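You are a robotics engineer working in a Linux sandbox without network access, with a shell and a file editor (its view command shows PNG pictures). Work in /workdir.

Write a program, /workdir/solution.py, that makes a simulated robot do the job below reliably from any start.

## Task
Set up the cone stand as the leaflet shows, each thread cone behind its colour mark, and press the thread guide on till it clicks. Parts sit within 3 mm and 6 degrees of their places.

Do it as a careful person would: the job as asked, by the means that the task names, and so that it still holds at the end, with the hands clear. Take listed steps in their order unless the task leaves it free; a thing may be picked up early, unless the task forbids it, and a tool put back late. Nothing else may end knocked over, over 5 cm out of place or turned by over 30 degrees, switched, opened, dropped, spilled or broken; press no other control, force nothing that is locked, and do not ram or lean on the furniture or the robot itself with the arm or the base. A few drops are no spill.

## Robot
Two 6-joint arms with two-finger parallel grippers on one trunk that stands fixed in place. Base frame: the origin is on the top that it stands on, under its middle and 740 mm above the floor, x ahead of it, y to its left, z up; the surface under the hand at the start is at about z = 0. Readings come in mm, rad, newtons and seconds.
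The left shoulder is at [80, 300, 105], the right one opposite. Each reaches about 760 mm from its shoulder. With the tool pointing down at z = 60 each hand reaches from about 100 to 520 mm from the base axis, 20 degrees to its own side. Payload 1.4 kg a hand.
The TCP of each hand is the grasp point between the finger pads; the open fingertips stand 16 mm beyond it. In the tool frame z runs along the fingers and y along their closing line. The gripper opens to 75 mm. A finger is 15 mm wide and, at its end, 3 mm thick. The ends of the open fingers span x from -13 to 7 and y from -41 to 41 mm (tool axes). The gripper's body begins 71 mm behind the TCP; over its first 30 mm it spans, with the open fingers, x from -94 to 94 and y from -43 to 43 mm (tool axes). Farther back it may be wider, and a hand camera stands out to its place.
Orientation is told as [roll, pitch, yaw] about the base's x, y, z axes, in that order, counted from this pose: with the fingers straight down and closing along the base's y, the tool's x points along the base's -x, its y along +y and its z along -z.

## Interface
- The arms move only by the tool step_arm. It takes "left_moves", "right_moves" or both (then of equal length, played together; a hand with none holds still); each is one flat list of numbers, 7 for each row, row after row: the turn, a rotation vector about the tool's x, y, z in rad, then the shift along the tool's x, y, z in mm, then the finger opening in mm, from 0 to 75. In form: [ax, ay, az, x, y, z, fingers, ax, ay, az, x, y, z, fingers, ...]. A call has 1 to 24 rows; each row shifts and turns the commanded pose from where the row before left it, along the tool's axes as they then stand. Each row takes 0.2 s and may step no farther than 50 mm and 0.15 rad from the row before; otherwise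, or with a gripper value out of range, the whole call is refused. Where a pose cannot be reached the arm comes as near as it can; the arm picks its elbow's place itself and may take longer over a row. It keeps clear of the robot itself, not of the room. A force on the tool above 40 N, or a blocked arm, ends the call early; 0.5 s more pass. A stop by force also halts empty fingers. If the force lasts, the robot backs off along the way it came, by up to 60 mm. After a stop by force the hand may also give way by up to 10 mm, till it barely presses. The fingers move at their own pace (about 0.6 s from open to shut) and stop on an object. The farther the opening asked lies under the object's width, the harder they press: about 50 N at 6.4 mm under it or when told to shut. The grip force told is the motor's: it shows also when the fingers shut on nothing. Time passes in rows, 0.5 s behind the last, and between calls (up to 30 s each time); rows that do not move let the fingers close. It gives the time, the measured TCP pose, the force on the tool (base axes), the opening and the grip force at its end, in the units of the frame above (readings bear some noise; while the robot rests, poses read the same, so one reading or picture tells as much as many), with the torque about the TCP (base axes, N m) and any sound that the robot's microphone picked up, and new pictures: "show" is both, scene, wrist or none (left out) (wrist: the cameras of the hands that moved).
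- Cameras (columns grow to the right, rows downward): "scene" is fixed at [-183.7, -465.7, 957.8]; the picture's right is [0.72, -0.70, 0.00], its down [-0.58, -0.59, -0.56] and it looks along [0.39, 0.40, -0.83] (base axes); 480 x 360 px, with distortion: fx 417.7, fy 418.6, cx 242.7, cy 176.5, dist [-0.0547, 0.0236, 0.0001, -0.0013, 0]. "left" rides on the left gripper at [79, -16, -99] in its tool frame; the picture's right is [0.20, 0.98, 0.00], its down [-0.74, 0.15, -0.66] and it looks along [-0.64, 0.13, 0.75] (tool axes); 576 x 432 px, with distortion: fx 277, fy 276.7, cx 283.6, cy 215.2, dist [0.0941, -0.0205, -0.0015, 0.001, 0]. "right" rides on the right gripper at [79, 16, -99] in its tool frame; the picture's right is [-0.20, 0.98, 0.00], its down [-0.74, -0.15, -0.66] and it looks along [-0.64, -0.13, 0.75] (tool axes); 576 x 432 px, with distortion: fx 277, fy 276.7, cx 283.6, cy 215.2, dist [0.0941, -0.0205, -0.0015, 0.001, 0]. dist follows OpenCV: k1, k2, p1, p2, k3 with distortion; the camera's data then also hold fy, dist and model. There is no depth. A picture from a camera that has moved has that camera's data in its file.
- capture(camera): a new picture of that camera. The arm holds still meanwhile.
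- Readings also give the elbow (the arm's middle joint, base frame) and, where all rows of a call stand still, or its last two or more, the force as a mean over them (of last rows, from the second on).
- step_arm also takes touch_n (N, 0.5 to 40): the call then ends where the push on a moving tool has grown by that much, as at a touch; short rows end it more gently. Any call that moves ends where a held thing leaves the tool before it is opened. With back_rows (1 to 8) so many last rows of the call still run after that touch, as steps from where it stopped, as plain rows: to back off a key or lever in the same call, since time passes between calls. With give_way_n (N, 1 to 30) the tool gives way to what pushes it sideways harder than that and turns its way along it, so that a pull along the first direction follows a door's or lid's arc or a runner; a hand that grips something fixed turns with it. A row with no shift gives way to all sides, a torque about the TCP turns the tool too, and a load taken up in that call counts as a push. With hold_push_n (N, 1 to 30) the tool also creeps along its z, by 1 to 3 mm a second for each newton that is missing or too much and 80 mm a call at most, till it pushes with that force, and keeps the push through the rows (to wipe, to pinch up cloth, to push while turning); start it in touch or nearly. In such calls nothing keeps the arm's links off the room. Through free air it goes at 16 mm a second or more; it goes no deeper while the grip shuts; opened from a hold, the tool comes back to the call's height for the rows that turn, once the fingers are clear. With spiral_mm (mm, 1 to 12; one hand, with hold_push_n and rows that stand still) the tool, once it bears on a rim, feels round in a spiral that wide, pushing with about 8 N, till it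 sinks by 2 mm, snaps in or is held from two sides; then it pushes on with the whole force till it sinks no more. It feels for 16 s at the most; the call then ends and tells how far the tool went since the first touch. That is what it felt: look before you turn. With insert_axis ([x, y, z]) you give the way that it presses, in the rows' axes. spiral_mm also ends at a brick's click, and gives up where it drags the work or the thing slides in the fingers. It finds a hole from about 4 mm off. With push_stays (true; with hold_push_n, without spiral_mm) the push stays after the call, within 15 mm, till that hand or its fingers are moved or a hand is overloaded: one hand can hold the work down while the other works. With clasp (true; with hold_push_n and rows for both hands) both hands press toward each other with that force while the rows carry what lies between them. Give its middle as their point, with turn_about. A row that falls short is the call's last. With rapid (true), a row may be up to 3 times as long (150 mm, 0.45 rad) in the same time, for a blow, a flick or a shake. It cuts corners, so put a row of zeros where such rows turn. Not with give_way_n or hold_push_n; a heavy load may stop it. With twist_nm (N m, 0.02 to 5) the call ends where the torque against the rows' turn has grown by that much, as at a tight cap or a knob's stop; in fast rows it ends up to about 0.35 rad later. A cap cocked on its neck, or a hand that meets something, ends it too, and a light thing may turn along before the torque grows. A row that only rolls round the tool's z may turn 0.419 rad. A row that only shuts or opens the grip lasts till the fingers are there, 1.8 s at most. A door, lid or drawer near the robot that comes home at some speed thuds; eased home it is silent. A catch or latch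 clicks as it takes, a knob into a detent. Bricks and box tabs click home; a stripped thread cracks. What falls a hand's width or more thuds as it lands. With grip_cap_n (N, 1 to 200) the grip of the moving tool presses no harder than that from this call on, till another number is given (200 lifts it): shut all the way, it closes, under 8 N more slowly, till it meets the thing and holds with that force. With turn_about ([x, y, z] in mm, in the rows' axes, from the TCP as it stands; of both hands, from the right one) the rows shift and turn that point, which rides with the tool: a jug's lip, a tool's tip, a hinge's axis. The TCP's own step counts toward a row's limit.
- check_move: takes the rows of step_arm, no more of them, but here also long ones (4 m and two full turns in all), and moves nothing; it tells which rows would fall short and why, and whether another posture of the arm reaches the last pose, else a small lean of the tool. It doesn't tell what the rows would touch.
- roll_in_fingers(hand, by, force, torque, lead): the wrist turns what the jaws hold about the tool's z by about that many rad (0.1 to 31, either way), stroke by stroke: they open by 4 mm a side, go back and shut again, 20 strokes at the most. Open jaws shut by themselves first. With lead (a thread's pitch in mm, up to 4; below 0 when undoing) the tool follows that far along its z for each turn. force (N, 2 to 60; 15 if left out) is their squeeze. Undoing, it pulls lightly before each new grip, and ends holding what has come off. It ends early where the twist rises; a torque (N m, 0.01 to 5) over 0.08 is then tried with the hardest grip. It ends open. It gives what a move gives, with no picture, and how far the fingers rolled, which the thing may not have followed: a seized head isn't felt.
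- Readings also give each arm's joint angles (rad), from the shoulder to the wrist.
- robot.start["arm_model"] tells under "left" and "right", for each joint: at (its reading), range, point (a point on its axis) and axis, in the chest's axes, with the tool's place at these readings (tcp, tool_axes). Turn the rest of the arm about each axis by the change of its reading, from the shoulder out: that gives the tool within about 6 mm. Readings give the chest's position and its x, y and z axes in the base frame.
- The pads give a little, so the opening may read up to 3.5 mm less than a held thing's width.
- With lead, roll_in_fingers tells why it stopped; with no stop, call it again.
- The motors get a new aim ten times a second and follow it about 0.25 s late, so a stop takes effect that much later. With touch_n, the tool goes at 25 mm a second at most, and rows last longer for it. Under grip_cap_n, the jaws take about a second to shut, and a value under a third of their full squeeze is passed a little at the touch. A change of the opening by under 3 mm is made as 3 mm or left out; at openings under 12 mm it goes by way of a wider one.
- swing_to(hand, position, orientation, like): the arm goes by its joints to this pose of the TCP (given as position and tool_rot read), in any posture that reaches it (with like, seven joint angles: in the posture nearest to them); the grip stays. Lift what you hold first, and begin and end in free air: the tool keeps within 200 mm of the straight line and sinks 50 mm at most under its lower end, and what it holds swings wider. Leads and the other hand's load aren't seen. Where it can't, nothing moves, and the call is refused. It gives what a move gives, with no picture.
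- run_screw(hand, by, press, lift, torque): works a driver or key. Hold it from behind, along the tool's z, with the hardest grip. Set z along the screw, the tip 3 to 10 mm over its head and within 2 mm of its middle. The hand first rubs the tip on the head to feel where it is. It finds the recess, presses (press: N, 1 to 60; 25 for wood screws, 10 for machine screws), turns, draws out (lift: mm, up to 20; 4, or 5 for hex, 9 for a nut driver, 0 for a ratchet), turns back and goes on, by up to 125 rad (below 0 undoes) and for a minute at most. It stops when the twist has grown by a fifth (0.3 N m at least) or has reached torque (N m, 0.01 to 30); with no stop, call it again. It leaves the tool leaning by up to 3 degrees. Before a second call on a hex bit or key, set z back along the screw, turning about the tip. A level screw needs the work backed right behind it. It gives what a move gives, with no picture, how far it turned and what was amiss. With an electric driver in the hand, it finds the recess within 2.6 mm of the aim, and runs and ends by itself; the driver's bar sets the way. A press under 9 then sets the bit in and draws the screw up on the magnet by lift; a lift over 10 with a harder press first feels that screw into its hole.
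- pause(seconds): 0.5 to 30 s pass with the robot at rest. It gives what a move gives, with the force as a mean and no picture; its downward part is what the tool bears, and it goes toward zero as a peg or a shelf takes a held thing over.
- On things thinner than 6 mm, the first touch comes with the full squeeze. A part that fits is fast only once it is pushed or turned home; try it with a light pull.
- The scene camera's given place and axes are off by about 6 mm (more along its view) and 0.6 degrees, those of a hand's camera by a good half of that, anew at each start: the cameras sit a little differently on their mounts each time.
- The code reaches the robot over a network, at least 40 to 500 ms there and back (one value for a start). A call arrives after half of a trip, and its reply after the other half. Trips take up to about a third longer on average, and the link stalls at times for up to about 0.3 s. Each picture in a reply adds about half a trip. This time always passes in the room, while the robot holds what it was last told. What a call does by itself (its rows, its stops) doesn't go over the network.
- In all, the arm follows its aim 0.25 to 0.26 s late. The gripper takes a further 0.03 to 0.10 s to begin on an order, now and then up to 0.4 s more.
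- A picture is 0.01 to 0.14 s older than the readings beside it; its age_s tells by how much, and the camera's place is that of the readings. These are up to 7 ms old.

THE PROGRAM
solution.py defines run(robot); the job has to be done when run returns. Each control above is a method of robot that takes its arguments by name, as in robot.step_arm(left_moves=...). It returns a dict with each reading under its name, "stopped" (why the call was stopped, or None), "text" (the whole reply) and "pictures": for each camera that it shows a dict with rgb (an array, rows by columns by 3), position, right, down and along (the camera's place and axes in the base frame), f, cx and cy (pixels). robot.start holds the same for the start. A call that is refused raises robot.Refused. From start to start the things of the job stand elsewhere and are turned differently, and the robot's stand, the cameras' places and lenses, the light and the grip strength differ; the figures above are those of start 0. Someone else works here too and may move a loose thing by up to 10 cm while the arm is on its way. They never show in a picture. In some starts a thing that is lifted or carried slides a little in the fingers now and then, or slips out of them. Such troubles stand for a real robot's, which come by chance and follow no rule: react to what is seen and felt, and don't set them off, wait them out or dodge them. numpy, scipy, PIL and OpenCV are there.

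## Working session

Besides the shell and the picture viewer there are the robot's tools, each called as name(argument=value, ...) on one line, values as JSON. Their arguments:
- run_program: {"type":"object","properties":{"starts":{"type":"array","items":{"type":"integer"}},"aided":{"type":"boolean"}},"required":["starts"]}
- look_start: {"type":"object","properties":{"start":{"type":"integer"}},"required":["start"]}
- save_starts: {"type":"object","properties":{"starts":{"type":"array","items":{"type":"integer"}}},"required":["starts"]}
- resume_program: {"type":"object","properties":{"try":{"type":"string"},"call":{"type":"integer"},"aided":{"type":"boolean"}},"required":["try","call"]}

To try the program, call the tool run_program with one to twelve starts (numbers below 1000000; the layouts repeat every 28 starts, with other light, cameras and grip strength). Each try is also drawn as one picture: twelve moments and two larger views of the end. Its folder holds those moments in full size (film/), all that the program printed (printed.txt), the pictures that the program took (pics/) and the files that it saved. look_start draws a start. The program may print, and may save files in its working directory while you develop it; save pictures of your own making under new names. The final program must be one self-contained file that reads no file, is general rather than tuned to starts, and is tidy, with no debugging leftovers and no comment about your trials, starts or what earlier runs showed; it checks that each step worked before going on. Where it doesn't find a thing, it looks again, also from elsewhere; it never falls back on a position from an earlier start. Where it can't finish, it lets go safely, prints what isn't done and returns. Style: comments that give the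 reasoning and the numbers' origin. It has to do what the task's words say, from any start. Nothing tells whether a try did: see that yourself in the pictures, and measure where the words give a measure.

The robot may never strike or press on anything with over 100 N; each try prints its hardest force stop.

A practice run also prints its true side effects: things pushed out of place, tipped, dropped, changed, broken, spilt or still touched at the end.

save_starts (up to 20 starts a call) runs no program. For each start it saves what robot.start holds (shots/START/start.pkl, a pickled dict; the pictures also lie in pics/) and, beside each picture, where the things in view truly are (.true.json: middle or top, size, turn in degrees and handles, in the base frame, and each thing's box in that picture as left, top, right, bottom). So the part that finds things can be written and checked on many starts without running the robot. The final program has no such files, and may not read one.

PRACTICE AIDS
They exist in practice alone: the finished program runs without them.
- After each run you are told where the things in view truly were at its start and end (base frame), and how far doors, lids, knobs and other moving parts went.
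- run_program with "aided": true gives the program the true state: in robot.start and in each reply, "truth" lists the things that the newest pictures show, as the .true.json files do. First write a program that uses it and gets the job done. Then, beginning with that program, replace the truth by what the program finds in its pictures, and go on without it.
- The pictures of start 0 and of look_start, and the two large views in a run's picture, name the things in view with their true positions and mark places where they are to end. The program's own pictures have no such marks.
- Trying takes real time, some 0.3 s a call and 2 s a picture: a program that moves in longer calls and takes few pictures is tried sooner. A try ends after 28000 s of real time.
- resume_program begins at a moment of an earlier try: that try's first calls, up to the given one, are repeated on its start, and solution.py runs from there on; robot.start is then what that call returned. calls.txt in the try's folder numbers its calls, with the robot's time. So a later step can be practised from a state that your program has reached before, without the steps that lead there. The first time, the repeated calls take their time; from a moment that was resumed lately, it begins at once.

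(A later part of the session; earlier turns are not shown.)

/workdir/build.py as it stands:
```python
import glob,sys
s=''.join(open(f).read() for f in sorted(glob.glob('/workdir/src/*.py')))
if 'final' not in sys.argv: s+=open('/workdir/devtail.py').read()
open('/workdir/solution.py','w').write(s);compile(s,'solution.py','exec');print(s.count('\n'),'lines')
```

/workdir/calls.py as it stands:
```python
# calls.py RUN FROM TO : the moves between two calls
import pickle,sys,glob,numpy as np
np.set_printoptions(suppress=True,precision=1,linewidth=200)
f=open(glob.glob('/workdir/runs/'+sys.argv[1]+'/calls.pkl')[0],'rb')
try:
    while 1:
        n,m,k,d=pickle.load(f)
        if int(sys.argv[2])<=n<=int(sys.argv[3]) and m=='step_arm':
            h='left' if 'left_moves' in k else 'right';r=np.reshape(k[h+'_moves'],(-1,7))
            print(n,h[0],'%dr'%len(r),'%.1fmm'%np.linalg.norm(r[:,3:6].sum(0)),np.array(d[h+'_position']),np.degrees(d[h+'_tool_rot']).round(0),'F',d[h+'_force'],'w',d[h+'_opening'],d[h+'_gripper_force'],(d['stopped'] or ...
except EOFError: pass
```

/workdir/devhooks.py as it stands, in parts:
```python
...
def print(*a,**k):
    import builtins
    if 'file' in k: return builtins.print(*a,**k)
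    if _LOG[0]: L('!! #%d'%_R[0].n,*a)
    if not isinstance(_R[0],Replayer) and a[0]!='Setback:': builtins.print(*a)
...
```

```bash
cd /workdir && cat src/g_job.py
```

```text
# ---------------------------------------------------------------- the job

class Seat(namedtuple("Seat", "kind stand offset")):
    """Where a kind of part belongs on the base."""

    @property
    def place(self):
        return self.stand.place @ self.offset

    def miss(self, thing):
        """How far a part is above this seat, beside it, and turned from it."""
        step = step_between(self.place, self.kind.nearest(thing.place, self.place))
        return step[5], norm(step[3:5]), norm(step[:3])

    def over(self, arm, height):
        """The tool pose that holds the arm's load this high over the seat."""
        return self.kind.nearest(self.place @ pose(height * UP), arm.tool @ inverse(arm.grip.tool)) @ arm.grip.tool

    def take(self, thing):
        thing.place = self.kind.nearest(self.place, thing.place) if self.kind.round else self.place
        thing.seat = inverse(self.stand.place) @ thing.place


class Job:
    def __init__(self, robot):
        self.arms = [Arm(robot, side) for side in ("left", "right")]
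        self.scene = Scene(self.arms)
        self.eyes = Eyes(robot, self.scene)
        self.colours = None                   # of the marks
        self.part, self.seat = None, None     # what is being worked on
        self.fumbles = 0                      # setbacks since it was picked up
        self.legs_left = 60                   # for 14 parts, of which a few need two or three legs
        self.presses_left = 4                 # a guide that has not clicked by then would have to be forced
        for arm in self.arms:
            self.eyes.measure_mount(arm, robot.start["pictures"][arm.side])

    @property
    def carrier(self):
        return next((arm for arm in self.arms if arm.load), None)

    @property
    def clicked(self):
        return any(sound in arm.heard for arm in self.arms for sound in ("click", "snap"))

    def prepare(self):
        for arm in self.arms:      # straight up from between whatever is near, then back toward the shoulder
            arm.slide(shifted(aimed(yaw_of(arm.tool @ DOWNWARD), 15 * DEG), where(arm.tool) * (1, 1, 0) + 175 * UP))
            arm.slide(arm.drawn_in(arm.q[0], 170), 25)
        views = self.eyes.survey()
        self.colours = self.eyes.read_marks(views)
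        self.scene.stand.kind = base(self.colours)
        self.eyes.search([], views[3:])

    def open_seats(self):
        """The empty seats of the first of the leaflet's steps that is not done."""
        on_pad, on_mast = PLATE_TOP + 8, PLATE_TOP + MAST_LENGTH - GUIDE.depth
        steps = [[(PAD, u, PLATE_TOP) for u in SPINDLES], [(HOLDER, u, on_pad) for u in SPINDLES],
                 [(CONES[colour], u, on_pad) for colour, u in zip(self.colours, SPINDLES)],
                 [(MAST, 0, PLATE_TOP)], [(GUIDE, 0, on_mast)]]
        self.scene.update()
        for step in steps:
            empty = [Seat(kind, self.scene.stand, pose((u, 0, z))) for kind, u, z in step
                     if not any(t.seat is not None and abs(t.seat[0, 3] - u) < 1 for t in self.scene.of(kind))]
            if empty:
                return empty
        return []

    def choose(self, things):
        """One of these parts and a seat for it, with the first leg of its route; None if no part has one.

        Far seats come first, so that no hand has to reach over mounted parts; near parts, for the same reason.
        """
        pairs, best = [(thing, seat) for seat in self.open_seats() for thing in things if thing.kind is seat.kind], None
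        stock = sum(where(thing.place) / len(pairs) for thing, _ in pairs)
        for thing, seat in sorted(pairs, key=lambda pair: (-norm(where(pair[1].place) - stock), where(pair[0].place)[0])):
            leg = self.scene.route(thing, seat.place)
            if leg and (best is None or leg.cost < best[2].cost):
                best = thing, seat, leg
            if best and best[2].cost < 2 * RELAY_COST:
                break
        return best

    def advance(self):
        """Picks up a part unless one is held, and brings it to its seat or to a place on the way there."""
        scene = self.scene
        self.legs_left -= 1
        if not self.carrier:
            self.part, free = None, [t for t in scene.things if isinstance(t.kind, Part) and t.seat is None]
            plate = Obstacles([apply(scene.stand.place, block(344, 96, 0, 100))])
            in_the_way = [t for t in free if plate.gap([s[None] for s in t.solids()])[0] < 0]
            self.part, self.seat, leg = self.choose(in_the_way) or self.choose(free) or (None, None, None)
            if not leg:
                raise Trouble(f"no {self.open_seats()[0].kind.name} is to be seen that can be brought to its place")
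            scene.setbacks.append(leg.take)      # till it has turned out otherwise
            self.pick(leg.arm, self.part, leg.grip, leg.take)
            scene.setbacks.pop()
        leg = scene.route(self.part, self.seat.place) or scene.route(self.part)
        if not leg:
            raise Trouble(f"no room to put the {self.part.kind.name} down")
        scene.setbacks.append(leg.give)
        if leg.last:
            self.put_on(leg.arm, self.seat, leg.give)
            scene.setbacks.pop()
        else:       # this one stays on the list: should it gain nothing, it is not done over again
            self.set_down(leg.arm, leg.give)
            self.look([leg.arm], self.part)

    def go(self, arm, tool):
        self.eyes.park(self.scene.other(arm))
        if not self.eyes.travel(arm, arm.angles_for(tool)):
            raise Trouble(f"no clear way for the {arm.side} hand")

    def look(self, arms, thing, with_stand=False):
        return self.eyes.measure([self.eyes.picture(arm) for arm in arms], thing, with_stand)

    def lift_off(self, arm):
        """Raises a load till it is clear of any spindle, peg or socket."""
        self.scene.update()
        thing, rise = arm.load, LIFT + 5 - np.vstack(arm.load.solids())[:, 2].min()
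        for above, beside, _ in (seat.miss(thing) for seat in self.open_seats() if seat.kind is thing.kind):
            rise = max(rise, thing.kind.depth + HOVER - above) if beside < 25 else rise
        if rise > 5:
            arm.slide(shifted(arm.tool, rise * UP), 5)

    def pick(self, arm, thing, grip, tool):
        kind = thing.kind
        arm.fingers(grip.width + kind.play)
        self.go(arm, tool @ pose(-BACK_OFF * UP))
        for _ in range(3):       # seen from here, the part's pose bears the same error as the hand's
            self.look([arm], thing)
            thing.place = kind.nearest(thing.place, tool @ inverse(grip.tool))
            tool = thing.place @ grip.tool
            if norm(where(tool @ pose(-BACK_OFF * UP)) - where(arm.tool)) < 7:
                break
            arm.slide(tool @ pose(-BACK_OFF * UP))
        short, height = arm.approach(tool, tool[:3, 2], 1.5), apply(tool, PINCH)[2]
        # Pads and the guide are held by the very fingertips; but beside a guide on its side, those may meet the table.
        delicate = kind is PAD or (kind is GUIDE and height > 14)
        if kind is MAST and height < 22:      # lying, it is only 8 mm high: the fingertips feel for the table
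            arm.sink(8)
            tool = shifted(tool, (where(arm.tool) - where(tool))[2] * UP)
        elif short > (4 if delicate else 7):
            raise Trouble(f"the fingers met something before the {kind.name}")
        for _ in range(2):       # felt springs back late, so the grip is slack for the first second
            arm.fingers(kind.shut, grip_cap_n=kind.squeeze)
        # The fingers centre the part and set it square between them; what they missed by otherwise stays.
        taken, width = nudged(grip.tool, step_between(tool, arm.tool) * (0, 1, 0, 1, 0, 1)), grip.width
        if kind is MAST:      # they also tell, better than pictures do, which face it lay on
            width = min(MAST_SIDES, key=lambda side: abs(side - arm.width))
            taken = taken if width == grip.width else about(UP, np.pi / 2) @ taken
        if not (kind.shut or width) - 6 < arm.width < width + 3:
            raise Trouble(f"the fingers did not shut on the {kind.name}")
        arm.load, arm.grip, self.fumbles = thing, Grip(0 * UP, taken, 0 * UP, width), 0
        self.scene.mast_in_tray &= kind is not MAST
        self.lift_off(arm)
        if kind is not MAST:      # its own hand's camera sees too little of the mast
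            self.look([arm], thing)
        if norm(where(arm.grip.tool) - where(taken)) > 13:      # it would not stay in the fingers for long
            arm.sink(np.vstack(thing.solids())[:, 2].min() + 5)
            self.release(arm)
            raise Trouble(f"the {kind.name} slid in the fingers")

    def post_watcher(self, arm, seat, seen=()):
        """Brings the other hand's camera to see the seat from the side, out of the carrying hand's way.

        Where the cones hide the socket, a view of the mast above them still tells where its foot is.
        """
        watcher, kind = self.scene.other(arm), seat.kind
        tip, seated = apply(seat.place, (kind.depth + HOVER / 2) * UP), seat.over(arm, 0)
        way = arm.angles_for(np.array([seat.over(arm, kind.depth / 2), seated, seated @ pose(-BACK_OFF * UP)]))
        wishes = dict(seen=seen, also=[solid for body in arm.bodies(way, loaded=False) for solid in body], steep=0.45,
                      across=unit((tip - where((watcher if seen else arm).camera)) * (1, 1, 0)))
        aims = ((0, 200), (70, 200), (70, 300)) if kind is MAST else ((0, 150), (0, 260))
        return any(self.eyes.go_to_see(watcher, tip + higher * UP, distance, **wishes) for higher, distance in aims)

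    def enter(self, arm, seat, cameras, thorough):
        """Lines the load up over its seat and lowers it by a part of the way; tells whether it went on."""
        thing, depth = arm.load, seat.kind.depth
        for _ in range(3):
            self.look(cameras, thing, True)
            miss = step_between(arm.tool, seat.over(arm, depth + HOVER))
            if norm(miss[3:]) < 8 and norm(miss[:3]) < 2.5 * DEG:
                break
            if norm(miss[3:]) > 30 or norm(miss[:3]) > 12 * DEG:       # more than the room kept round the hand allows for
                raise Trouble(f"the {thing.kind.name} is far off its line")
            arm.slide(seat.over(arm, depth + HOVER), 4)
        arm.approach(seat.over(arm, depth + 13), -UP, 0.8)      # the joints' slack is then taken up as it will stay
        views = [self.eyes.picture(camera) for camera in cameras]
        if thorough and len(cameras) > 1 and self.post_watcher(arm, seat, [cameras[1].q]):
            views.append(self.eyes.picture(cameras[1]))
        self.eyes.measure(views, thing, True)
        arm.approach(seat.over(arm, depth + 3), -UP, 0.6)
        arm.sink((where(arm.tool) - where(seat.over(arm, depth - 14)))[2])
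        above, beside, turned = seat.miss(self.look(cameras, thing, True))
        return above < depth - 6 and beside < 4.5 and turned < 10 * DEG

    def put_on(self, arm, seat, tool):
        scene, thing, kind = self.scene, arm.load, seat.kind
        hover = shifted(tool, (kind.depth + HOVER) * UP)
        self.go(arm, hover)
        cameras = [arm, scene.other(arm)] if self.post_watcher(arm, seat) else [arm]
        # A flat hand's camera looks past the stand. With no other to watch, it takes the stand's measure beforehand.
        if len(cameras) == 1 and flatness(tool) > 1 and self.eyes.go_to_see(arm, apply(seat.place, kind.depth * UP), 200):
            self.look(cameras, thing, True)
            self.go(arm, hover)
        for each in self.arms:      # only a click from now on counts
            each.heard = ""
        for attempt in range(3):      # the mast's foot is out of its own hand's sight, so that takes a third view
            if self.enter(arm, seat, cameras, attempt or kind is MAST):
                break
            self.lift_off(arm)
        else:
            raise Trouble(f"the {kind.name} does not go on")
        arm.sink(seat.miss(thing)[0] + 3)
        scene.update()
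        if seat.miss(thing)[0] > 16:      # the hand may wedge it on the last bit, which it then slides down by itself
            raise Trouble(f"the {kind.name} sticks on its way down")
        seat.take(thing)
        self.release(arm)
        if kind is HOLDER:
            if not self.eyes.fills([self.eyes.picture(arm)], thing):
                raise Trouble("the cone holder is not on its pad")
            return
        found = self.look(cameras, thing, True)
        if np.any(np.abs(seat.miss(found)) > (5, 5, 6 * DEG)):      # the task's limits, and 2 mm for the pictures' error
            thing.seat, thing.place = None, found.place
            raise Trouble(f"the {kind.name} does not sit right")

    def set_down(self, arm, tool):
        self.go(arm, shifted(tool, LIFT * UP))
        held_up = arm.approach(shifted(tool, 10 * UP), -UP, 3.0)
        ahead = DEAD_BAND if held_up else arm.sink((where(arm.tool) - where(tool))[2] + 8)
        arm.slide(shifted(arm.tool, max(ahead - 2, DEAD_BAND / 2) * UP))      # eases the push, or the hand would drop as it lets go
        self.release(arm)

    def release(self, arm):
        self.scene.update()
        opening = arm.grip.width + arm.load.kind.play
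        arm.load = None
        arm.fingers(opening)
        arm.slide(arm.tool @ pose(-BACK_OFF * UP), 8)

    def press_guide(self):
        """Held by its rod, the guide would cant under a firm push. So the shut fingers press on the hub itself."""
        self.part = guide = self.scene.of(GUIDE)[0]
        top = apply(guide.place, HUB_TOP * UP)
        arm, tool = self.scene.pressing(top) or (None, None)
        if not arm:
            raise Trouble("no hand can press on the thread guide")
        self.scene.setbacks.append(tool)
        arm.fingers(40)
        self.go(arm, shifted(tool, BACK_OFF * UP))
        tool = shifted(tool, apply(self.look([arm], guide).place, HUB_TOP * UP) - top)
        arm.fingers(0)
        arm.approach(shifted(tool, 4 * UP), -UP)
        arm.sink(16, 7)
        self.presses_left -= 1
        arm.press(lambda: self.clicked)
        arm.slide(shifted(arm.tool, BACK_OFF * UP))
        if not self.clicked:
            raise Trouble("the thread guide did not click")

    def get_clear(self, arm):
        """Takes a hand out of whatever it was in the middle of. It keeps a part that it still holds."""
        scene, thing = self.scene, arm.load
        arm.fingers(arm.opening)
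        if thing and arm.holding:
            return self.lift_off(arm)
        if thing:
            scene.update()
            above, beside, _ = self.seat.miss(thing)
            if beside < 8 and above < thing.kind.depth + 2 * HOVER:      # it may have dropped into place
                self.seat.take(thing)
            else:
                scene.things.remove(thing)
        arm.load, obstacles = None, scene.obstacles(arm)
        if arm.opening < WIDE_OPEN and (thing or arm.holding):
            arm.fingers(max(arm.width, arm.grip.width if thing else 0) + 12)
        if obstacles.gap(arm.bodies(arm.q[None]))[0] < 15 or thing:
            ways = [between(arm.tool, shifted(arm.tool, BACK_OFF * way), 4) for way in (-arm.tool[:3, 2], UP)]
            ways = [way for way in ways if np.isfinite(arm.strain(way[-1], 0))]
            if ways:
                arm.slide(max(ways, key=lambda way: obstacles.gap(arm.bodies(arm.angles_for(way))).sum())[-1], 8)

    def put_aside(self, arm):
        leg = self.scene.route(arm.load)
        if not leg:
            raise Trouble(f"no room to put the {arm.load.kind.name} down")
        self.set_down(arm, leg.give)

    def sits_in_hand(self, arm):
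        """Whether a load is about as it was taken. Its own hand's camera sees too little of the mast to tell."""
        try:
            return arm.load.kind is MAST or bool(self.look([arm], arm.load))
        except Trouble:
            return False

    def regain(self):
        """After a setback: frees the hands, and finds out where everything is now."""
        scene, part = self.scene, self.part
        for arm in self.arms:
            self.get_clear(arm)
        self.fumbles += 1
        if self.carrier and not (self.fumbles < 4 and self.sits_in_hand(self.carrier)):      # a new grip may do better
            self.put_aside(self.carrier)
        if self.carrier and scene.stand_found:
            return
        spots = [where(t.place) * (1, 1, 0) for t in (scene.stand, None if self.carrier else part) if t]
        self.eyes.search(spots, doubted=[part])
        for seat in self.open_seats():
            for thing in scene.of(seat.kind):
                if thing.seat is None and thing in scene.loose() and np.all(np.abs(seat.miss(thing)) < (7, 7, 10 * DEG)):
                    seat.take(thing)

    def work(self):
        """Goes on with the job from wherever it stands."""
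        if self.colours is None:
            self.prepare()
        else:
            self.regain()
        while self.open_seats() and self.legs_left:
            self.advance()
        if not (self.open_seats() or self.clicked) and self.presses_left:
            self.press_guide()

    def leave(self):
        """Puts down what is held and takes the hands away."""
        for arm in self.arms:
            self.get_clear(arm)
            if arm.load:
                self.put_aside(arm)
        for arm in self.arms:
            self.eyes.park(arm)
            arm.fingers(WIDE_OPEN)

    def report(self):
        if self.colours is None:
            return "Not done: nothing is set up, as the stand and its parts were not found."
        if self.open_seats():
            names = ", ".join(seat.kind.name for seat in self.open_seats())
            return f"Not done: still to go on are {names}, and the parts of any later steps."
        return "Done." if self.clicked else "Not done: the thread guide is on the mast, but it has not clicked."


def run(robot):
    job = Job(robot)
    for task, tries in ((job.work, 20), (job.leave, 3)):
        for _ in range(tries):
            try:
                task()
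                break
            except (Trouble, robot.Refused) as trouble:
                print("Setback:", trouble)
    print(job.report())
```

```bash
cd /workdir && ls runs | tail -20; python3 calls.py 034_start252 105 130; cat src/d_things.py | sed -n 1,140p
```

```text
033_start232
033_start235
033_start236
033_start239
033_start242
033_start243
033_start244
033_start247
034_start252
034_start255
034_start257
034_start259
034_start260
034_start261
034_start262
034_start265
034_start274
034_start277
034_start278
034_start279
105 l 3r 7.2mm [243.7 345.5  38.7] [ -1. -30.  48.] F [-0.2, 0.4, 2.6] w 69.1 0.1  
106 l 2r 2.9mm [244.7 347.2  36.1] [ -1. -29.  49.] F [-1.0, 0.3, 0.8] w 69.1 0.1  
107 l 3r 0.0mm [244.7 346.8  35.1] [ -1. -29.  49.] F [0.2, 0.4, 0.5] w 49.3 4.6  
108 l 3r 0.0mm [244.7 346.8  35.1] [ -1. -29.  49.] F [-0.4, -0.3, 0.9] w 49.0 4.1 stopped in row 1 (left hand): the held thing left the tool;  
109 l 6r 28.5mm [244.  345.8  62.4] [ -1. -29.  48.] F [-1.8, 2.2, -1.8] w 49.0 4.8  
111 l 24r 282.1mm [251.  342.3  71.2] [ -3. -30.  48.] F [1.2, 1.0, 1.1] w 49.0 4.4 stopped in row 2 (left hand): the held thing left the tool;  
112 l 24r 270.8mm [257.2 339.1  80.9] [ -5. -31.  47.] F [0.9, 0.8, -0.1] w 49.0 4.0 stopped in row 3 (left hand): the held thing left the tool;  
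113 l 24r 268.7mm [257.2 339.3  80.9] [ -5. -31.  48.] F [-0.4, 0.6, 0.5] w 49.0 4.5 stopped in row 1 (left hand): the held thing left the tool;  
114 l 24r 268.8mm [265.8 330.9  94.7] [ -8. -33.  47.] F [0.2, 1.2, -1.3] w 49.0 4.5 stopped in row 3 (left hand): the held thing left the tool;  
115 l 24r 260.5mm [268.4 329.5 101.1] [ -9. -34.  46.] F [-1.1, 1.9, -2.0] w 49.0 4.6 stopped in row 3 (left hand): the held thing left the tool;  
116 l 24r 264.3mm [273.8 324.1 110.7] [-11. -35.  45.] F [0.3, -1.0, -1.6] w 49.0 4.0 stopped in row 2 (left hand): the held thing left the tool;  
117 l 24r 262.8mm [279.7 317.1 125. ] [-13. -36.  45.] F [-1.6, -1.0, -0.1] w 49.0 3.7 stopped in row 2 (left hand): the held thing left the tool;  
118 l 24r 258.2mm [286.4 307.  147. ] [-17. -39.  44.] F [0.5, 0.2, 1.4] w 49.0 4.3 stopped in row 3 (left hand): the held thing left the tool;  
119 l 24r 248.2mm [286.7 304.7 148.4] [-17. -39.  44.] F [-0.8, 1.4, -0.3] w 49.0 4.5 stopped in row 2 (left hand): the held thing left the tool;  
120 l 24r 245.8mm [287.  304.7 149.5] [-18. -39.  44.] F [-0.7, 0.5, 0.3] w 49.0 4.0 stopped in row 2 (left hand): the held thing left the tool;  
121 l 24r 245.2mm [287.7 304.5 149.5] [-18. -39.  44.] F [0.5, 1.5, 0.6] w 49.0 4.3 stopped in row 2 (left hand): the held thing left the tool;  
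122 l 24r 244.7mm [287.  305.7 147.7] [-17. -39.  44.] F [-0.1, -0.6, 1.4] w 49.0 4.4 stopped in row 2 (left hand): the held thing left the tool;  
123 l 3r 0.0mm [287.  305.4 147.7] [-17. -39.  44.] F [1.7, -0.3, -0.2] w 49.0 4.4 stopped in row 3 (left hand): the held thing left the tool;  
124 r 3r 0.0mm [ 189.2 -444.3  226.7] [  2. -32. -52.] F [-0.2, -0.4, 0.0] w 69.1 0.1 stopped in row 3 (left hand): the held thing left the tool;  
126 l 24r 216.2mm [292.   99.1 239.9] [  2. -44. -49.] F [-0.9, 0.9, -0.7] w 49.0 4.4  
127 l 21r 280.4mm [ 177.3 -124.8  133.9] [   1.  -29. -118.] F [1.2, -2.1, 1.4] w 49.0 4.1  
128 r 24r 205.8mm [ 234.4 -272.6  127.6] [ 28. -11.  24.] F [-2.9, 1.0, -1.6] w 69.1 0.0  
129 r 1r 5.2mm [ 234.1 -268.9  125. ] [ 29. -10.  25.] F [-0.6, -0.6, 1.1] w 69.1 0.0  


# ---------------------------------------------------------------- the things (origin: middle of the underside)

DARK = (-1, -1, -1)
SIDE_TILTS = (-120, -105, -90, -75, -60, -45, -30, 60, 75, 90, 105, 120)      # of grips for a part that has fallen over


class Kind:
    """What all things of one kind share.

    `solids` are kept clear of; the first `flat` of them are supports that lie on the table and hide nothing.
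    `cores` have the kind's `look` and `holes` don't; they serve to find it, in steps of `pitch` mm.
    `outlines` serve to measure it. `stances` are the ways in which it may rest, at about one of the `levels`.
    `turns` map it onto itself. `lookalikes` don't, but give it much the same outline; each comes with the share of
    its outline by which it must fit better, to make up for being less likely.
    """

    def __init__(self, name, look, solids, outlines, cores=None, holes=(), flat=0, stances=(HERE,), levels=(0,),
                 turns=1, lookalikes=(), pitch=4.0):
        self.name, self.look, self.solids, self.outlines, self.levels = name, look, solids, outlines, levels
        self.cores, self.holes, self.flat, self.pitch = solids[:1] if cores is None else cores, holes, flat, pitch
        self.stances, self.turns, self.round = np.array(stances), about(UP, circle(turns)), turns > 4
        self.lookalikes = lookalikes
        self.faces = [np.unique(ConvexHull(s).equations.round(3), axis=0) for s in solids[flat:]]
        corners = np.vstack(self.cores)
        self.middle = (corners.min(0) + corners.max(0)) / 2
        self.radius = norm(np.vstack(solids) - self.middle).max()

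    def screens(self, view, place, others):
        """What may hide this thing's outlines: its own solids (shrunk by 1 mm) and others near the line of sight."""
        result = [(faces + (0, 0, 0, 1.0), place, False) for faces in self.faces]
        sight = apply(place, self.middle) - where(view.camera)
        for kind, other in others:
            to = apply(other, kind.middle) - where(view.camera)
            if norm(unit(to) - unit(sight)) < 1.2 * (kind.radius / norm(to) + self.radius / norm(sight)):
                result += [(faces - (0, 0, 0, 1.5), other, kind.look == self.look == "dark") for faces in kind.faces]
        return result

    def headed(self, stance):
        """A stance in all the headings that look different: 15 degrees apart, or 5 if a core is long."""
        poses = about(UP, circle(24 if np.ptp(np.vstack(self.cores), axis=0).max() < 120 else 72)) @ stance
        alike = [k for k, p in enumerate(poses) if k and norm(step_between(p, stance @ self.turns)[:, :3]).min() < 0.01]
        return poses[:min(alike, default=None)]

    def nearest(self, place, other):
        """Of the poses that look like `place`, the one that is turned least from `other`."""
        if self.round:
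            return place @ about(UP, yaw_of(inverse(place) @ other))
        alike = place @ self.turns
        return alike[norm(step_between(alike, other)[:, :3]).argmin()]


class Grip:
    """A way to hold a part: the tool's pose in the part's axes, and the part's width between the fingers."""

    def __init__(self, spot, tool, touch, width, cost=0.0):
        self.tool = pose(spot) @ tool @ pose(np.negative(touch))     # `touch`, in tool axes, meets the part's `spot`
        self.width, self.cost = width, cost


class Part(Kind):
    """A kind of thing that the robot handles.

    `depth`: how far it slides onto its seat. `squeeze`: the grip force. `play`: how much wider the fingers open.
    `shut` is the opening asked for in a grip, and `held` the part's shape then. `steep`: how much a flat hand harms.
    """

    def __init__(self, *args, grips, depth, squeeze, play, steep=1.0, levels=(5,), **options):
        super().__init__(*args, levels=levels, **options)
        self.depth, self.squeeze, self.play, self.steep, self.shut, self.held = depth, squeeze, play, steep, 0, self
        tools = np.array([g.tool for g in grips])
        gaps = Obstacles(self.solids).gap([apply(tools, s) for s in palm_solids(1) + palm_solids(-1)])
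        self.grips = [g for g, gap in zip(grips, gaps) if gap > 3]


def lying(angle, height, length):
    """The stance of a round part on its side."""
    return about(Y, angle * DEG, (0, 0, height)) @ pose((0, 0, -length / 2))


def slanted(height, touch, width, tilts, yaw=0.0, cost=0.0):
    return [Grip(height * UP, aimed(yaw, t * DEG), touch, width, cost) for t in tilts]


def pad():
    """The fingertips' lowest corner stays 2 mm over the pad's underside, and 2.5 mm to the side of its middle.

    Felt gives way in the grip and turns oval; 10 mm of that make some 4 N, which is ample for a few grams.
    """
    grips = [Grip((-2.5, 0, 2), aimed(0, t * DEG), FINGERTIP, 59) for t in (5, 12, 18, 24, 30, 36)]
    solid, rim = lathe((29.5, 0), (29.5, 8), count=24), lathe((29.5, 0.7), (29.5, 7.3))
    part = Part("felt pad", "dark", [solid], [Outline(rim, DARK, greyer=1.5)], turns=24, levels=(15, 4), grips=grips,
                depth=72, squeeze=12, play=10)
    part.shut = 49
    oval = (1, part.shut / 59, 1)
    part.held = Kind(part.name, "dark", [solid * oval], turns=24,
                     outlines=[Outline(rim * oval, DARK, greyer=1.5), Outline(lathe((3.5, 8)) * oval, DARK, 2, facing=UP)])
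    return part


def holder():
    """Its eight fins make a ragged outline, which therefore counts less than its round foot and bore."""
    whole = lathe((18, 0), (18, 2.5), (14.2, 36), (12, 42))
    outlines = [Outline(whole, DARK, keep=lambda p, eye: p[:, 2] < 4, greyer=2),
                Outline(whole, DARK, 0.5, keep=lambda p, eye: p[:, 2] >= 4, greyer=2),
                Outline(lathe((3.27, 42.7)), DARK, facing=UP), Outline(lathe((3.27, 0)), DARK, facing=-UP)]
    # The last ones keep the camera and palm just off the table both where it lies and where it stands, either end up.
    grips = slanted(22, (1, 0, 9), 32, (0, 10, 18, 25, 32, 40, 48, *SIDE_TILTS))
    grips += slanted(30, (1, 0, 10), 31, (55,), cost=0.5) + slanted(20, (1, 0, 9), 32, (-135,))
    return Part("cone holder", "dark", [lathe((18, 0), (14.5, 36), (12.3, 42), count=16)], outlines, turns=24,
                stances=(HERE, lying(95, 16, 42)), lookalikes=[(about(X, np.pi, 42 * UP), 0.1)],
                grips=grips, depth=64, squeeze=30, play=16)


THREADS = {"yellow": (0.5, 0.5, -1), "green": (-1, 1, 0), "red": (1, -1, 0), "blue": (-1, 0, 1)}    # their tones


def cone(colour):
    thread = ((27, 7.5), (20.8, 89.2), (19.6, 95))
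    outlines = [Outline(lathe(*thread), THREADS[colour], keep=lambda p, eye: p[:, 2] < 92),
                Outline(lathe((9.8, 106)), DARK, facing=UP),
                Outline(lathe((14.15, 95), (12.1, 106)), (0, 0, 1), keep=lambda p, eye: p[:, 2] > 96)]
    solids = [lathe((27, 0), *thread, count=16), lathe((14.15, 95), (12.1, 106), count=12)]
    grips = slanted(74, (1, 0, 8), 44, (-45, -30, 0, 10, 18, 25, 32, 40, 48)) + slanted(66, (1, 0, 9), 45, (14, 20), cost=0.5)
    grips += slanted(55, (1, 0, 8), 47, (45, *SIDE_TILTS), cost=0.5)
    return Part(colour + " thread cone", colour, solids, outlines, cores=[lathe(*thread, count=16)], turns=24,
                stances=(HERE, lying(94.3, 23.5, 106)), pitch=5.5, grips=grips, depth=64, squeeze=40, play=14)


MAST_LENGTH, MAST_SIDES = 196.0, (14, 8)


def mast():
    """Both ends are chamfered and look alike, but the guide clicks only on the one that was uppermost in the tray."""
    bar = block(*MAST_SIDES, 0, MAST_LENGTH)
    outlines = [Outline(np.vstack([block(14, 8, 2, MAST_LENGTH - 2), block(12, 6, 0, MAST_LENGTH)]), EITHER)]
    outlines += [Outline(block(14, 0, 2, MAST_LENGTH - 2) + 4 * side, EITHER, 2, facing=side, mirror=True) for side in (Y, -Y)]
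    grips, stances = [], []
    for yaw, (width, depth) in ((np.pi / 2, MAST_SIDES), (0, MAST_SIDES[::-1])):
```

```bash
cd /workdir && cp -r src bak/src11 && python3 build.py final && head -60 solution.py && grep -n -i -E "open\(|pickle|debug|trial|start [0-9]|earlier run|print\(" solution.py; python3 -m pyflakes solution.py 2>&1 | head; awk '{ if (length($0)>130) print FILENAME": "FNR": "length($0) }' solution.py | head
```

```text
2062 lines
"""Sets up the cone stand in the leaflet's order: felt pads, cone holders, thread cones, mast, thread guide.

The joint readings are degrees off, so the arms first calibrate themselves on what their cameras see. Things are
located by fitting their outlines to the hand cameras' pictures. Every move is planned against convex shapes of all
known things; a part that no single grip can bring to its place goes by way of the table. Before a part goes on, it
and the stand are measured in the same pictures, which cancels what is left of the arm's error.

Units are mm, rad and N. Sizes of things and of the hand were measured in pictures unless a comment says otherwise.
"""
from collections import namedtuple
from itertools import islice, permutations

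import cv2
import numpy as np
from scipy.linalg import block_diag
from scipy.optimize import least_squares
from scipy.spatial import ConvexHull
from scipy.spatial.transform import Rotation

DEG = np.pi / 180
X, Y, UP = np.eye(3)
HERE = np.eye(4)


class Trouble(Exception):
    """A step did not work out as expected."""


# ---------------------------------------------------------------- poses (4 x 4; leading axes broadcast)

def turn(vector):
    vector = np.asarray(vector, float)
    return Rotation.from_rotvec(vector.reshape(-1, 3)).as_matrix().reshape(vector.shape + (3,))


def pose(place=(0, 0, 0), matrix=np.eye(3)):
    place = np.asarray(place, float)
    result = np.zeros(np.broadcast_shapes(place.shape[:-1], matrix.shape[:-2]) + (4, 4))
    result[..., :3, :3], result[..., :3, 3], result[..., 3, 3] = matrix, place, 1
    return result


def about(axis, angle, place=(0, 0, 0)):
    return pose(place, turn(np.multiply.outer(angle, axis)))


def inverse(p):
    back = np.swapaxes(p[..., :3, :3], -1, -2)
    return pose(-(back @ p[..., :3, 3:])[..., 0], back)


def apply(p, points):
    points = np.asarray(points, float)
    if points.ndim == 1:
        return p[..., :3, :3] @ points + p[..., :3, 3]
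    return points @ np.swapaxes(p[..., :3, :3], -1, -2) + p[..., None, :3, 3]


def shifted(p, by):
    return pose(p[..., :3, 3] + by, p[..., :3, :3])
1114:                trials = raises[1:] if attempt else raises[:1]
1116:                trials = best + self.random.normal(size=(24, 2, 6)) * (0.15, 0.15, 0.2, 0.2, 0.15, 0.15) * (0.6 + attempt % 2)
1117:            paths = start + np.outer(t, goal - start) + bends @ trials
1123:                best, best_cost, path = trials[k], cost[k], paths[k]
1671:        trials = list(zip(shifted(places, -slips[:, 1:] * UP), slips.clip(-24, 24) ** 2 @ (1e-4, 2e-4)))
1674:            trials += [(guess.place @ roll, 0.03) for roll in rolls]
1676:                 for place, handicap in trials]
2061:                print("Setback:", trouble)
2062:    print(job.report())
python3.13: No module named pyflakes
solution.py: 744: 131
solution.py: 948: 131
solution.py: 1180: 133
solution.py: 1941: 132
```

```bash
cd /workdir && cat > unused.py <<'E'
import ast,re,collections
s=open('solution.py').read();t=ast.parse(s)
defs=[]
for n in ast.walk(t):
    if isinstance(n,(ast.FunctionDef,ast.ClassDef)): defs.append((n.name,n.lineno))
    if isinstance(n,(ast.Import,ast.ImportFrom)):
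        for a in n.names: defs.append((a.asname or a.name,n.lineno))
for n in t.body:
    if isinstance(n,ast.Assign):
        for m in ast.walk(n):
            if isinstance(m,ast.Name) and isinstance(m.ctx,ast.Store): defs.append((m.id,m.lineno))
use=collections.Counter()
for n in ast.walk(t):
    if isinstance(n,ast.Name) and isinstance(n.ctx,ast.Load): use[n.id]+=1
    if isinstance(n,ast.Attribute) and isinstance(n.ctx,ast.Load): use[n.attr]+=1
print('unused',[(d,l) for d,l in defs if not use[d]])
at={(n.attr) for n in ast.walk(t) if isinstance(n,ast.Attribute) and isinstance(n.ctx,ast.Store)}
print('attrs',[a for a in at if not use[a]])
for f in ast.walk(t):
    if isinstance(f,ast.FunctionDef):
        st={n.id for n in ast.walk(f) if isinstance(n,ast.Name) and isinstance(n.ctx,ast.Store)}|{a.arg for a in f.args.args}
        ld={n.id for n in ast.walk(f) if isinstance(n,ast.Name) and isinstance(n.ctx,ast.Load)}
        if st-ld-{'_','self'}: print(f.name,f.lineno,st-ld-{'_','self'})
import builtins
allst={n.id for n in ast.walk(t) if isinstance(n,ast.Name) and isinstance(n.ctx,ast.Store)}|{d for d,_ in defs}|{a.arg for n in ast.walk(t) if isinstance(n,ast.arguments) for a in n.args+n.kwonlyargs+[x for x in (n.vararg,n.kwarg) if x]}|{n.name for n in ast.walk(t) if isinstance(n,ast.ExceptHandler)}
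print('undefined',{n.id for n in ast.walk(t) if isinstance(n,ast.Name) and isinstance(n.ctx,ast.Load)}-allst-set(dir(builtins)))
E
python3 unused.py; cat devtail.py | head -120
```

```text
unused [('run', 2053)]
attrs []
undefined set()

# ======== development harness (never part of the final file)
import pickle as _pk, time as _tm, os as _os, json as _js, traceback as _tb
np.set_printoptions(suppress=True,precision=1,linewidth=250)
_LOG=[None]
def L(*a):
    print(*a,file=_LOG[0],flush=True)
class Recorder:
    def __init__(s,robot,n=0):
        s.t0=_tm.time();s.r=robot;s.start=robot.start;s.Refused=robot.Refused;s.n=n;s.f=open('calls.pkl','wb');s.truth={};s.keep(None,{},robot.start)
    def keep(s,m,k,r):
        d=dict(r);d['pictures']={c:{a:b for a,b in p.items() if a!='rgb'} for c,p in (r.get('pictures') or {}).items()}
        _pk.dump((s.n,m,k,d),s.f);s.f.flush()
    def __getattr__(s,m):
        def call(**k):
            if _tm.time()-s.t0>_CFG.get('secs',3000): raise Enough
            r=getattr(s.r,m)(**k);s.n+=1;s.keep(m,k,r);_note(s.n,m,k,r);return r
        return call
class Replayer:
    class Refused(Exception): pass
    def __init__(s,run):
        s.run=run;s.calls=[];f=open(run+'/calls.pkl','rb')
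        try:
            while 1: s.calls.append(_pk.load(f))
        except EOFError: pass
        import glob as _g
        fs=sorted(_g.glob(run+'/pics/*.png'),key=lambda f:int(f.split('/')[-1].split('_')[0]));s.file={}
        for c in ('scene','left','right'):
            for n,f in zip([n for n,m,k,d in s.calls if c in d['pictures']],[f for f in fs if f.endswith(c+'.png')]): s.file[n,c]=f
        s.i=0;s.n=s.calls[0][0];s.start=s.load(0)
    def load(s,i):
        n,m,k,d=s.calls[i]
        for c,p in d['pictures'].items(): p['rgb']=cv2.imread(s.file[n,c])[...,::-1].copy()
        return d
    def __getattr__(s,m):
        def call(**k):
            s.i+=1
            if s.i>=len(s.calls) or s.calls[s.i][1]!=m or set(k)!=set(s.calls[s.i][2]) or k.get('camera')!=s.calls[s.i][2].get('camera'): raise SystemExit('replay diverges at %d'%s.i)
            s.n=s.calls[s.i][0];r=s.load(s.i);_note(s.n,m,k,r);return r
        return call
_R=[None];_TRUTH=[]
def _note(n,m,k,r):
    _TRUTH[:]=r.get('truth') or _TRUTH
    if m=='capture': return
    h='left' if 'left_moves' in k or k.get('hand')=='left' else 'right'
    o={a:b for a,b in k.items() if 'moves' not in a};rows=np.reshape(k.get(h+'_moves',[0]*7),(-1,7))
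    extra=[l for l in r['text'].split('\n') if any(w in l.lower() for w in('sound','click','thud','short','slid','heard'))]
    if _CFG.get('calls') or (r['stopped'] and 'as was asked' not in r['stopped'] and 'grip_cap_n' not in o) or extra: L('  #%d %s %dr'%(n,h[0],len(rows)),np.round(r[h+'_position'],1),'F',r[h+'_force'],'w',r[h+'_opening'],r[h+'_gripper_force'],o or '',(r['stopped'] or '')[:110],*[e[:200] for e in extra])
_CFG={}
def overlay(views,things,others,name):
    ims=[]
    for v in views[:3]:
        im=cv2.resize((255*(v.rgb/255)**.8*(.7+.3*v.free[...,None])).astype(np.uint8),None,fx=2,fy=2,interpolation=cv2.INTER_CUBIC)
        ts=things if v is views[0] else _fit([v],[Thing(t.kind,t.place,VIEW_DOUBT) for t in things],others,(4,2))
        for t in ts:
            e=Edges(v,t.kind.outlines,t.place,t.kind.screens(v,t.place,[(o.kind,o.place) for o in [*ts,*others] if o is not t]));off,seen=e.measure(2)
            for p,ok in zip(e.pixels,seen&(abs(off)<.9)): cv2.circle(im,tuple(np.round(((p+.5)*2-.5)*8).astype(int)),11,(0,255,0) if ok else (255,0,0),-1,cv2.LINE_AA,3)
        ims.append(im[::-1,::-1])
    cv2.imwrite(name,np.hstack(ims)[...,::-1],[cv2.IMWRITE_JPEG_QUALITY,88])
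def brief(t): return '%s %s y%.1f l%.1f s%.2f n%d'%(t.kind.name,where(t.place).round(1),yaw_of(t.place)/DEG,lean_of(t.place)/DEG,t.support,t.count)
_fit=fit;_FITS=[]
def fit(views,things,others=(),*a,**k):
    out=_fit(views,things,others,*a,**k)
    for t in out: t.made=(views,out,[Thing(o.kind,o.place) for o in others])
    if _CFG.get('fits'): L('     fit@%d v%d'%(_R[0].n,len(views)),' | '.join(brief(t) for t in out))
    return out
def show(t,tag=''):
    if _CFG.get('draw') and hasattr(t,'made'):
        _os.makedirs(_CFG.get('dir','ov'),exist_ok=True);overlay(*t.made,'%s/%03d_%s%s.jpg'%(_CFG.get('dir','ov'),_R[0].n,t.kind.name.replace(' ','_'),tag))
def after(cls,name,f):
    g=getattr(cls,name)
    def h(*a,**k):
        t=_tm.process_time();r=g(*a,**k);f(r,_tm.process_time()-t,*a,**k);return r
    setattr(cls,name,h)
exec(open('/workdir/devhooks.py').read())
_run=run
def run(robot):
    _CFG.update(_js.load(open('/workdir/devcfg.json')));_LOG[0]=open('dev.log','w')
    _js.dump(dict(_CFG),open('cfg.json','w'));_R[0]=Recorder(robot,_CFG.get('resume',[0,0])[1]);t=_tm.time()
    try: devrun(_R[0])
    except Exception: L(_tb.format_exc());print(_tb.format_exc()[-100:])
    L('real %.0f s cpu %.0f s calls %d'%(_tm.time()-t,_tm.process_time(),_R[0].n))
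def zoom(views,t,others=(),size=300,refit=True):
    ims=[]
    for v in views:
        th=_fit([v],[Thing(t.kind,t.place,VIEW_DOUBT)],others,(4,2,2))[0] if refit and v is not views[0] else t
        c=v.pixels(v.local(apply(th.place,np.vstack(t.kind.cores))));m=(c.min(0)+c.max(0))/2;k=size/(np.ptp(c,axis=0).max()*1.35)
        M=np.array([[-k,0,size/2+k*m[0]],[0,-k,size/2+k*m[1]]]);im=cv2.warpAffine((255*(v.rgb/255)**.6*(.7+.3*v.free[...,None])).astype(np.uint8),M,(size,size),flags=cv2.INTER_CUBIC)
        e=Edges(v,t.kind.outlines,th.place,t.kind.screens(v,th.place,[(o.kind,o.place) for o in others if o is not t]));off,seen=e.measure(2)
        for p,ok in zip(e.pixels@M[:,:2].T+M[:,2],seen&(abs(off)<.9)): cv2.circle(im,tuple(np.round(p*8).astype(int)),12,(0,255,0) if ok else (255,0,0),-1,cv2.LINE_AA,3)
        ims.append(im[...,::-1])
    return ims
```

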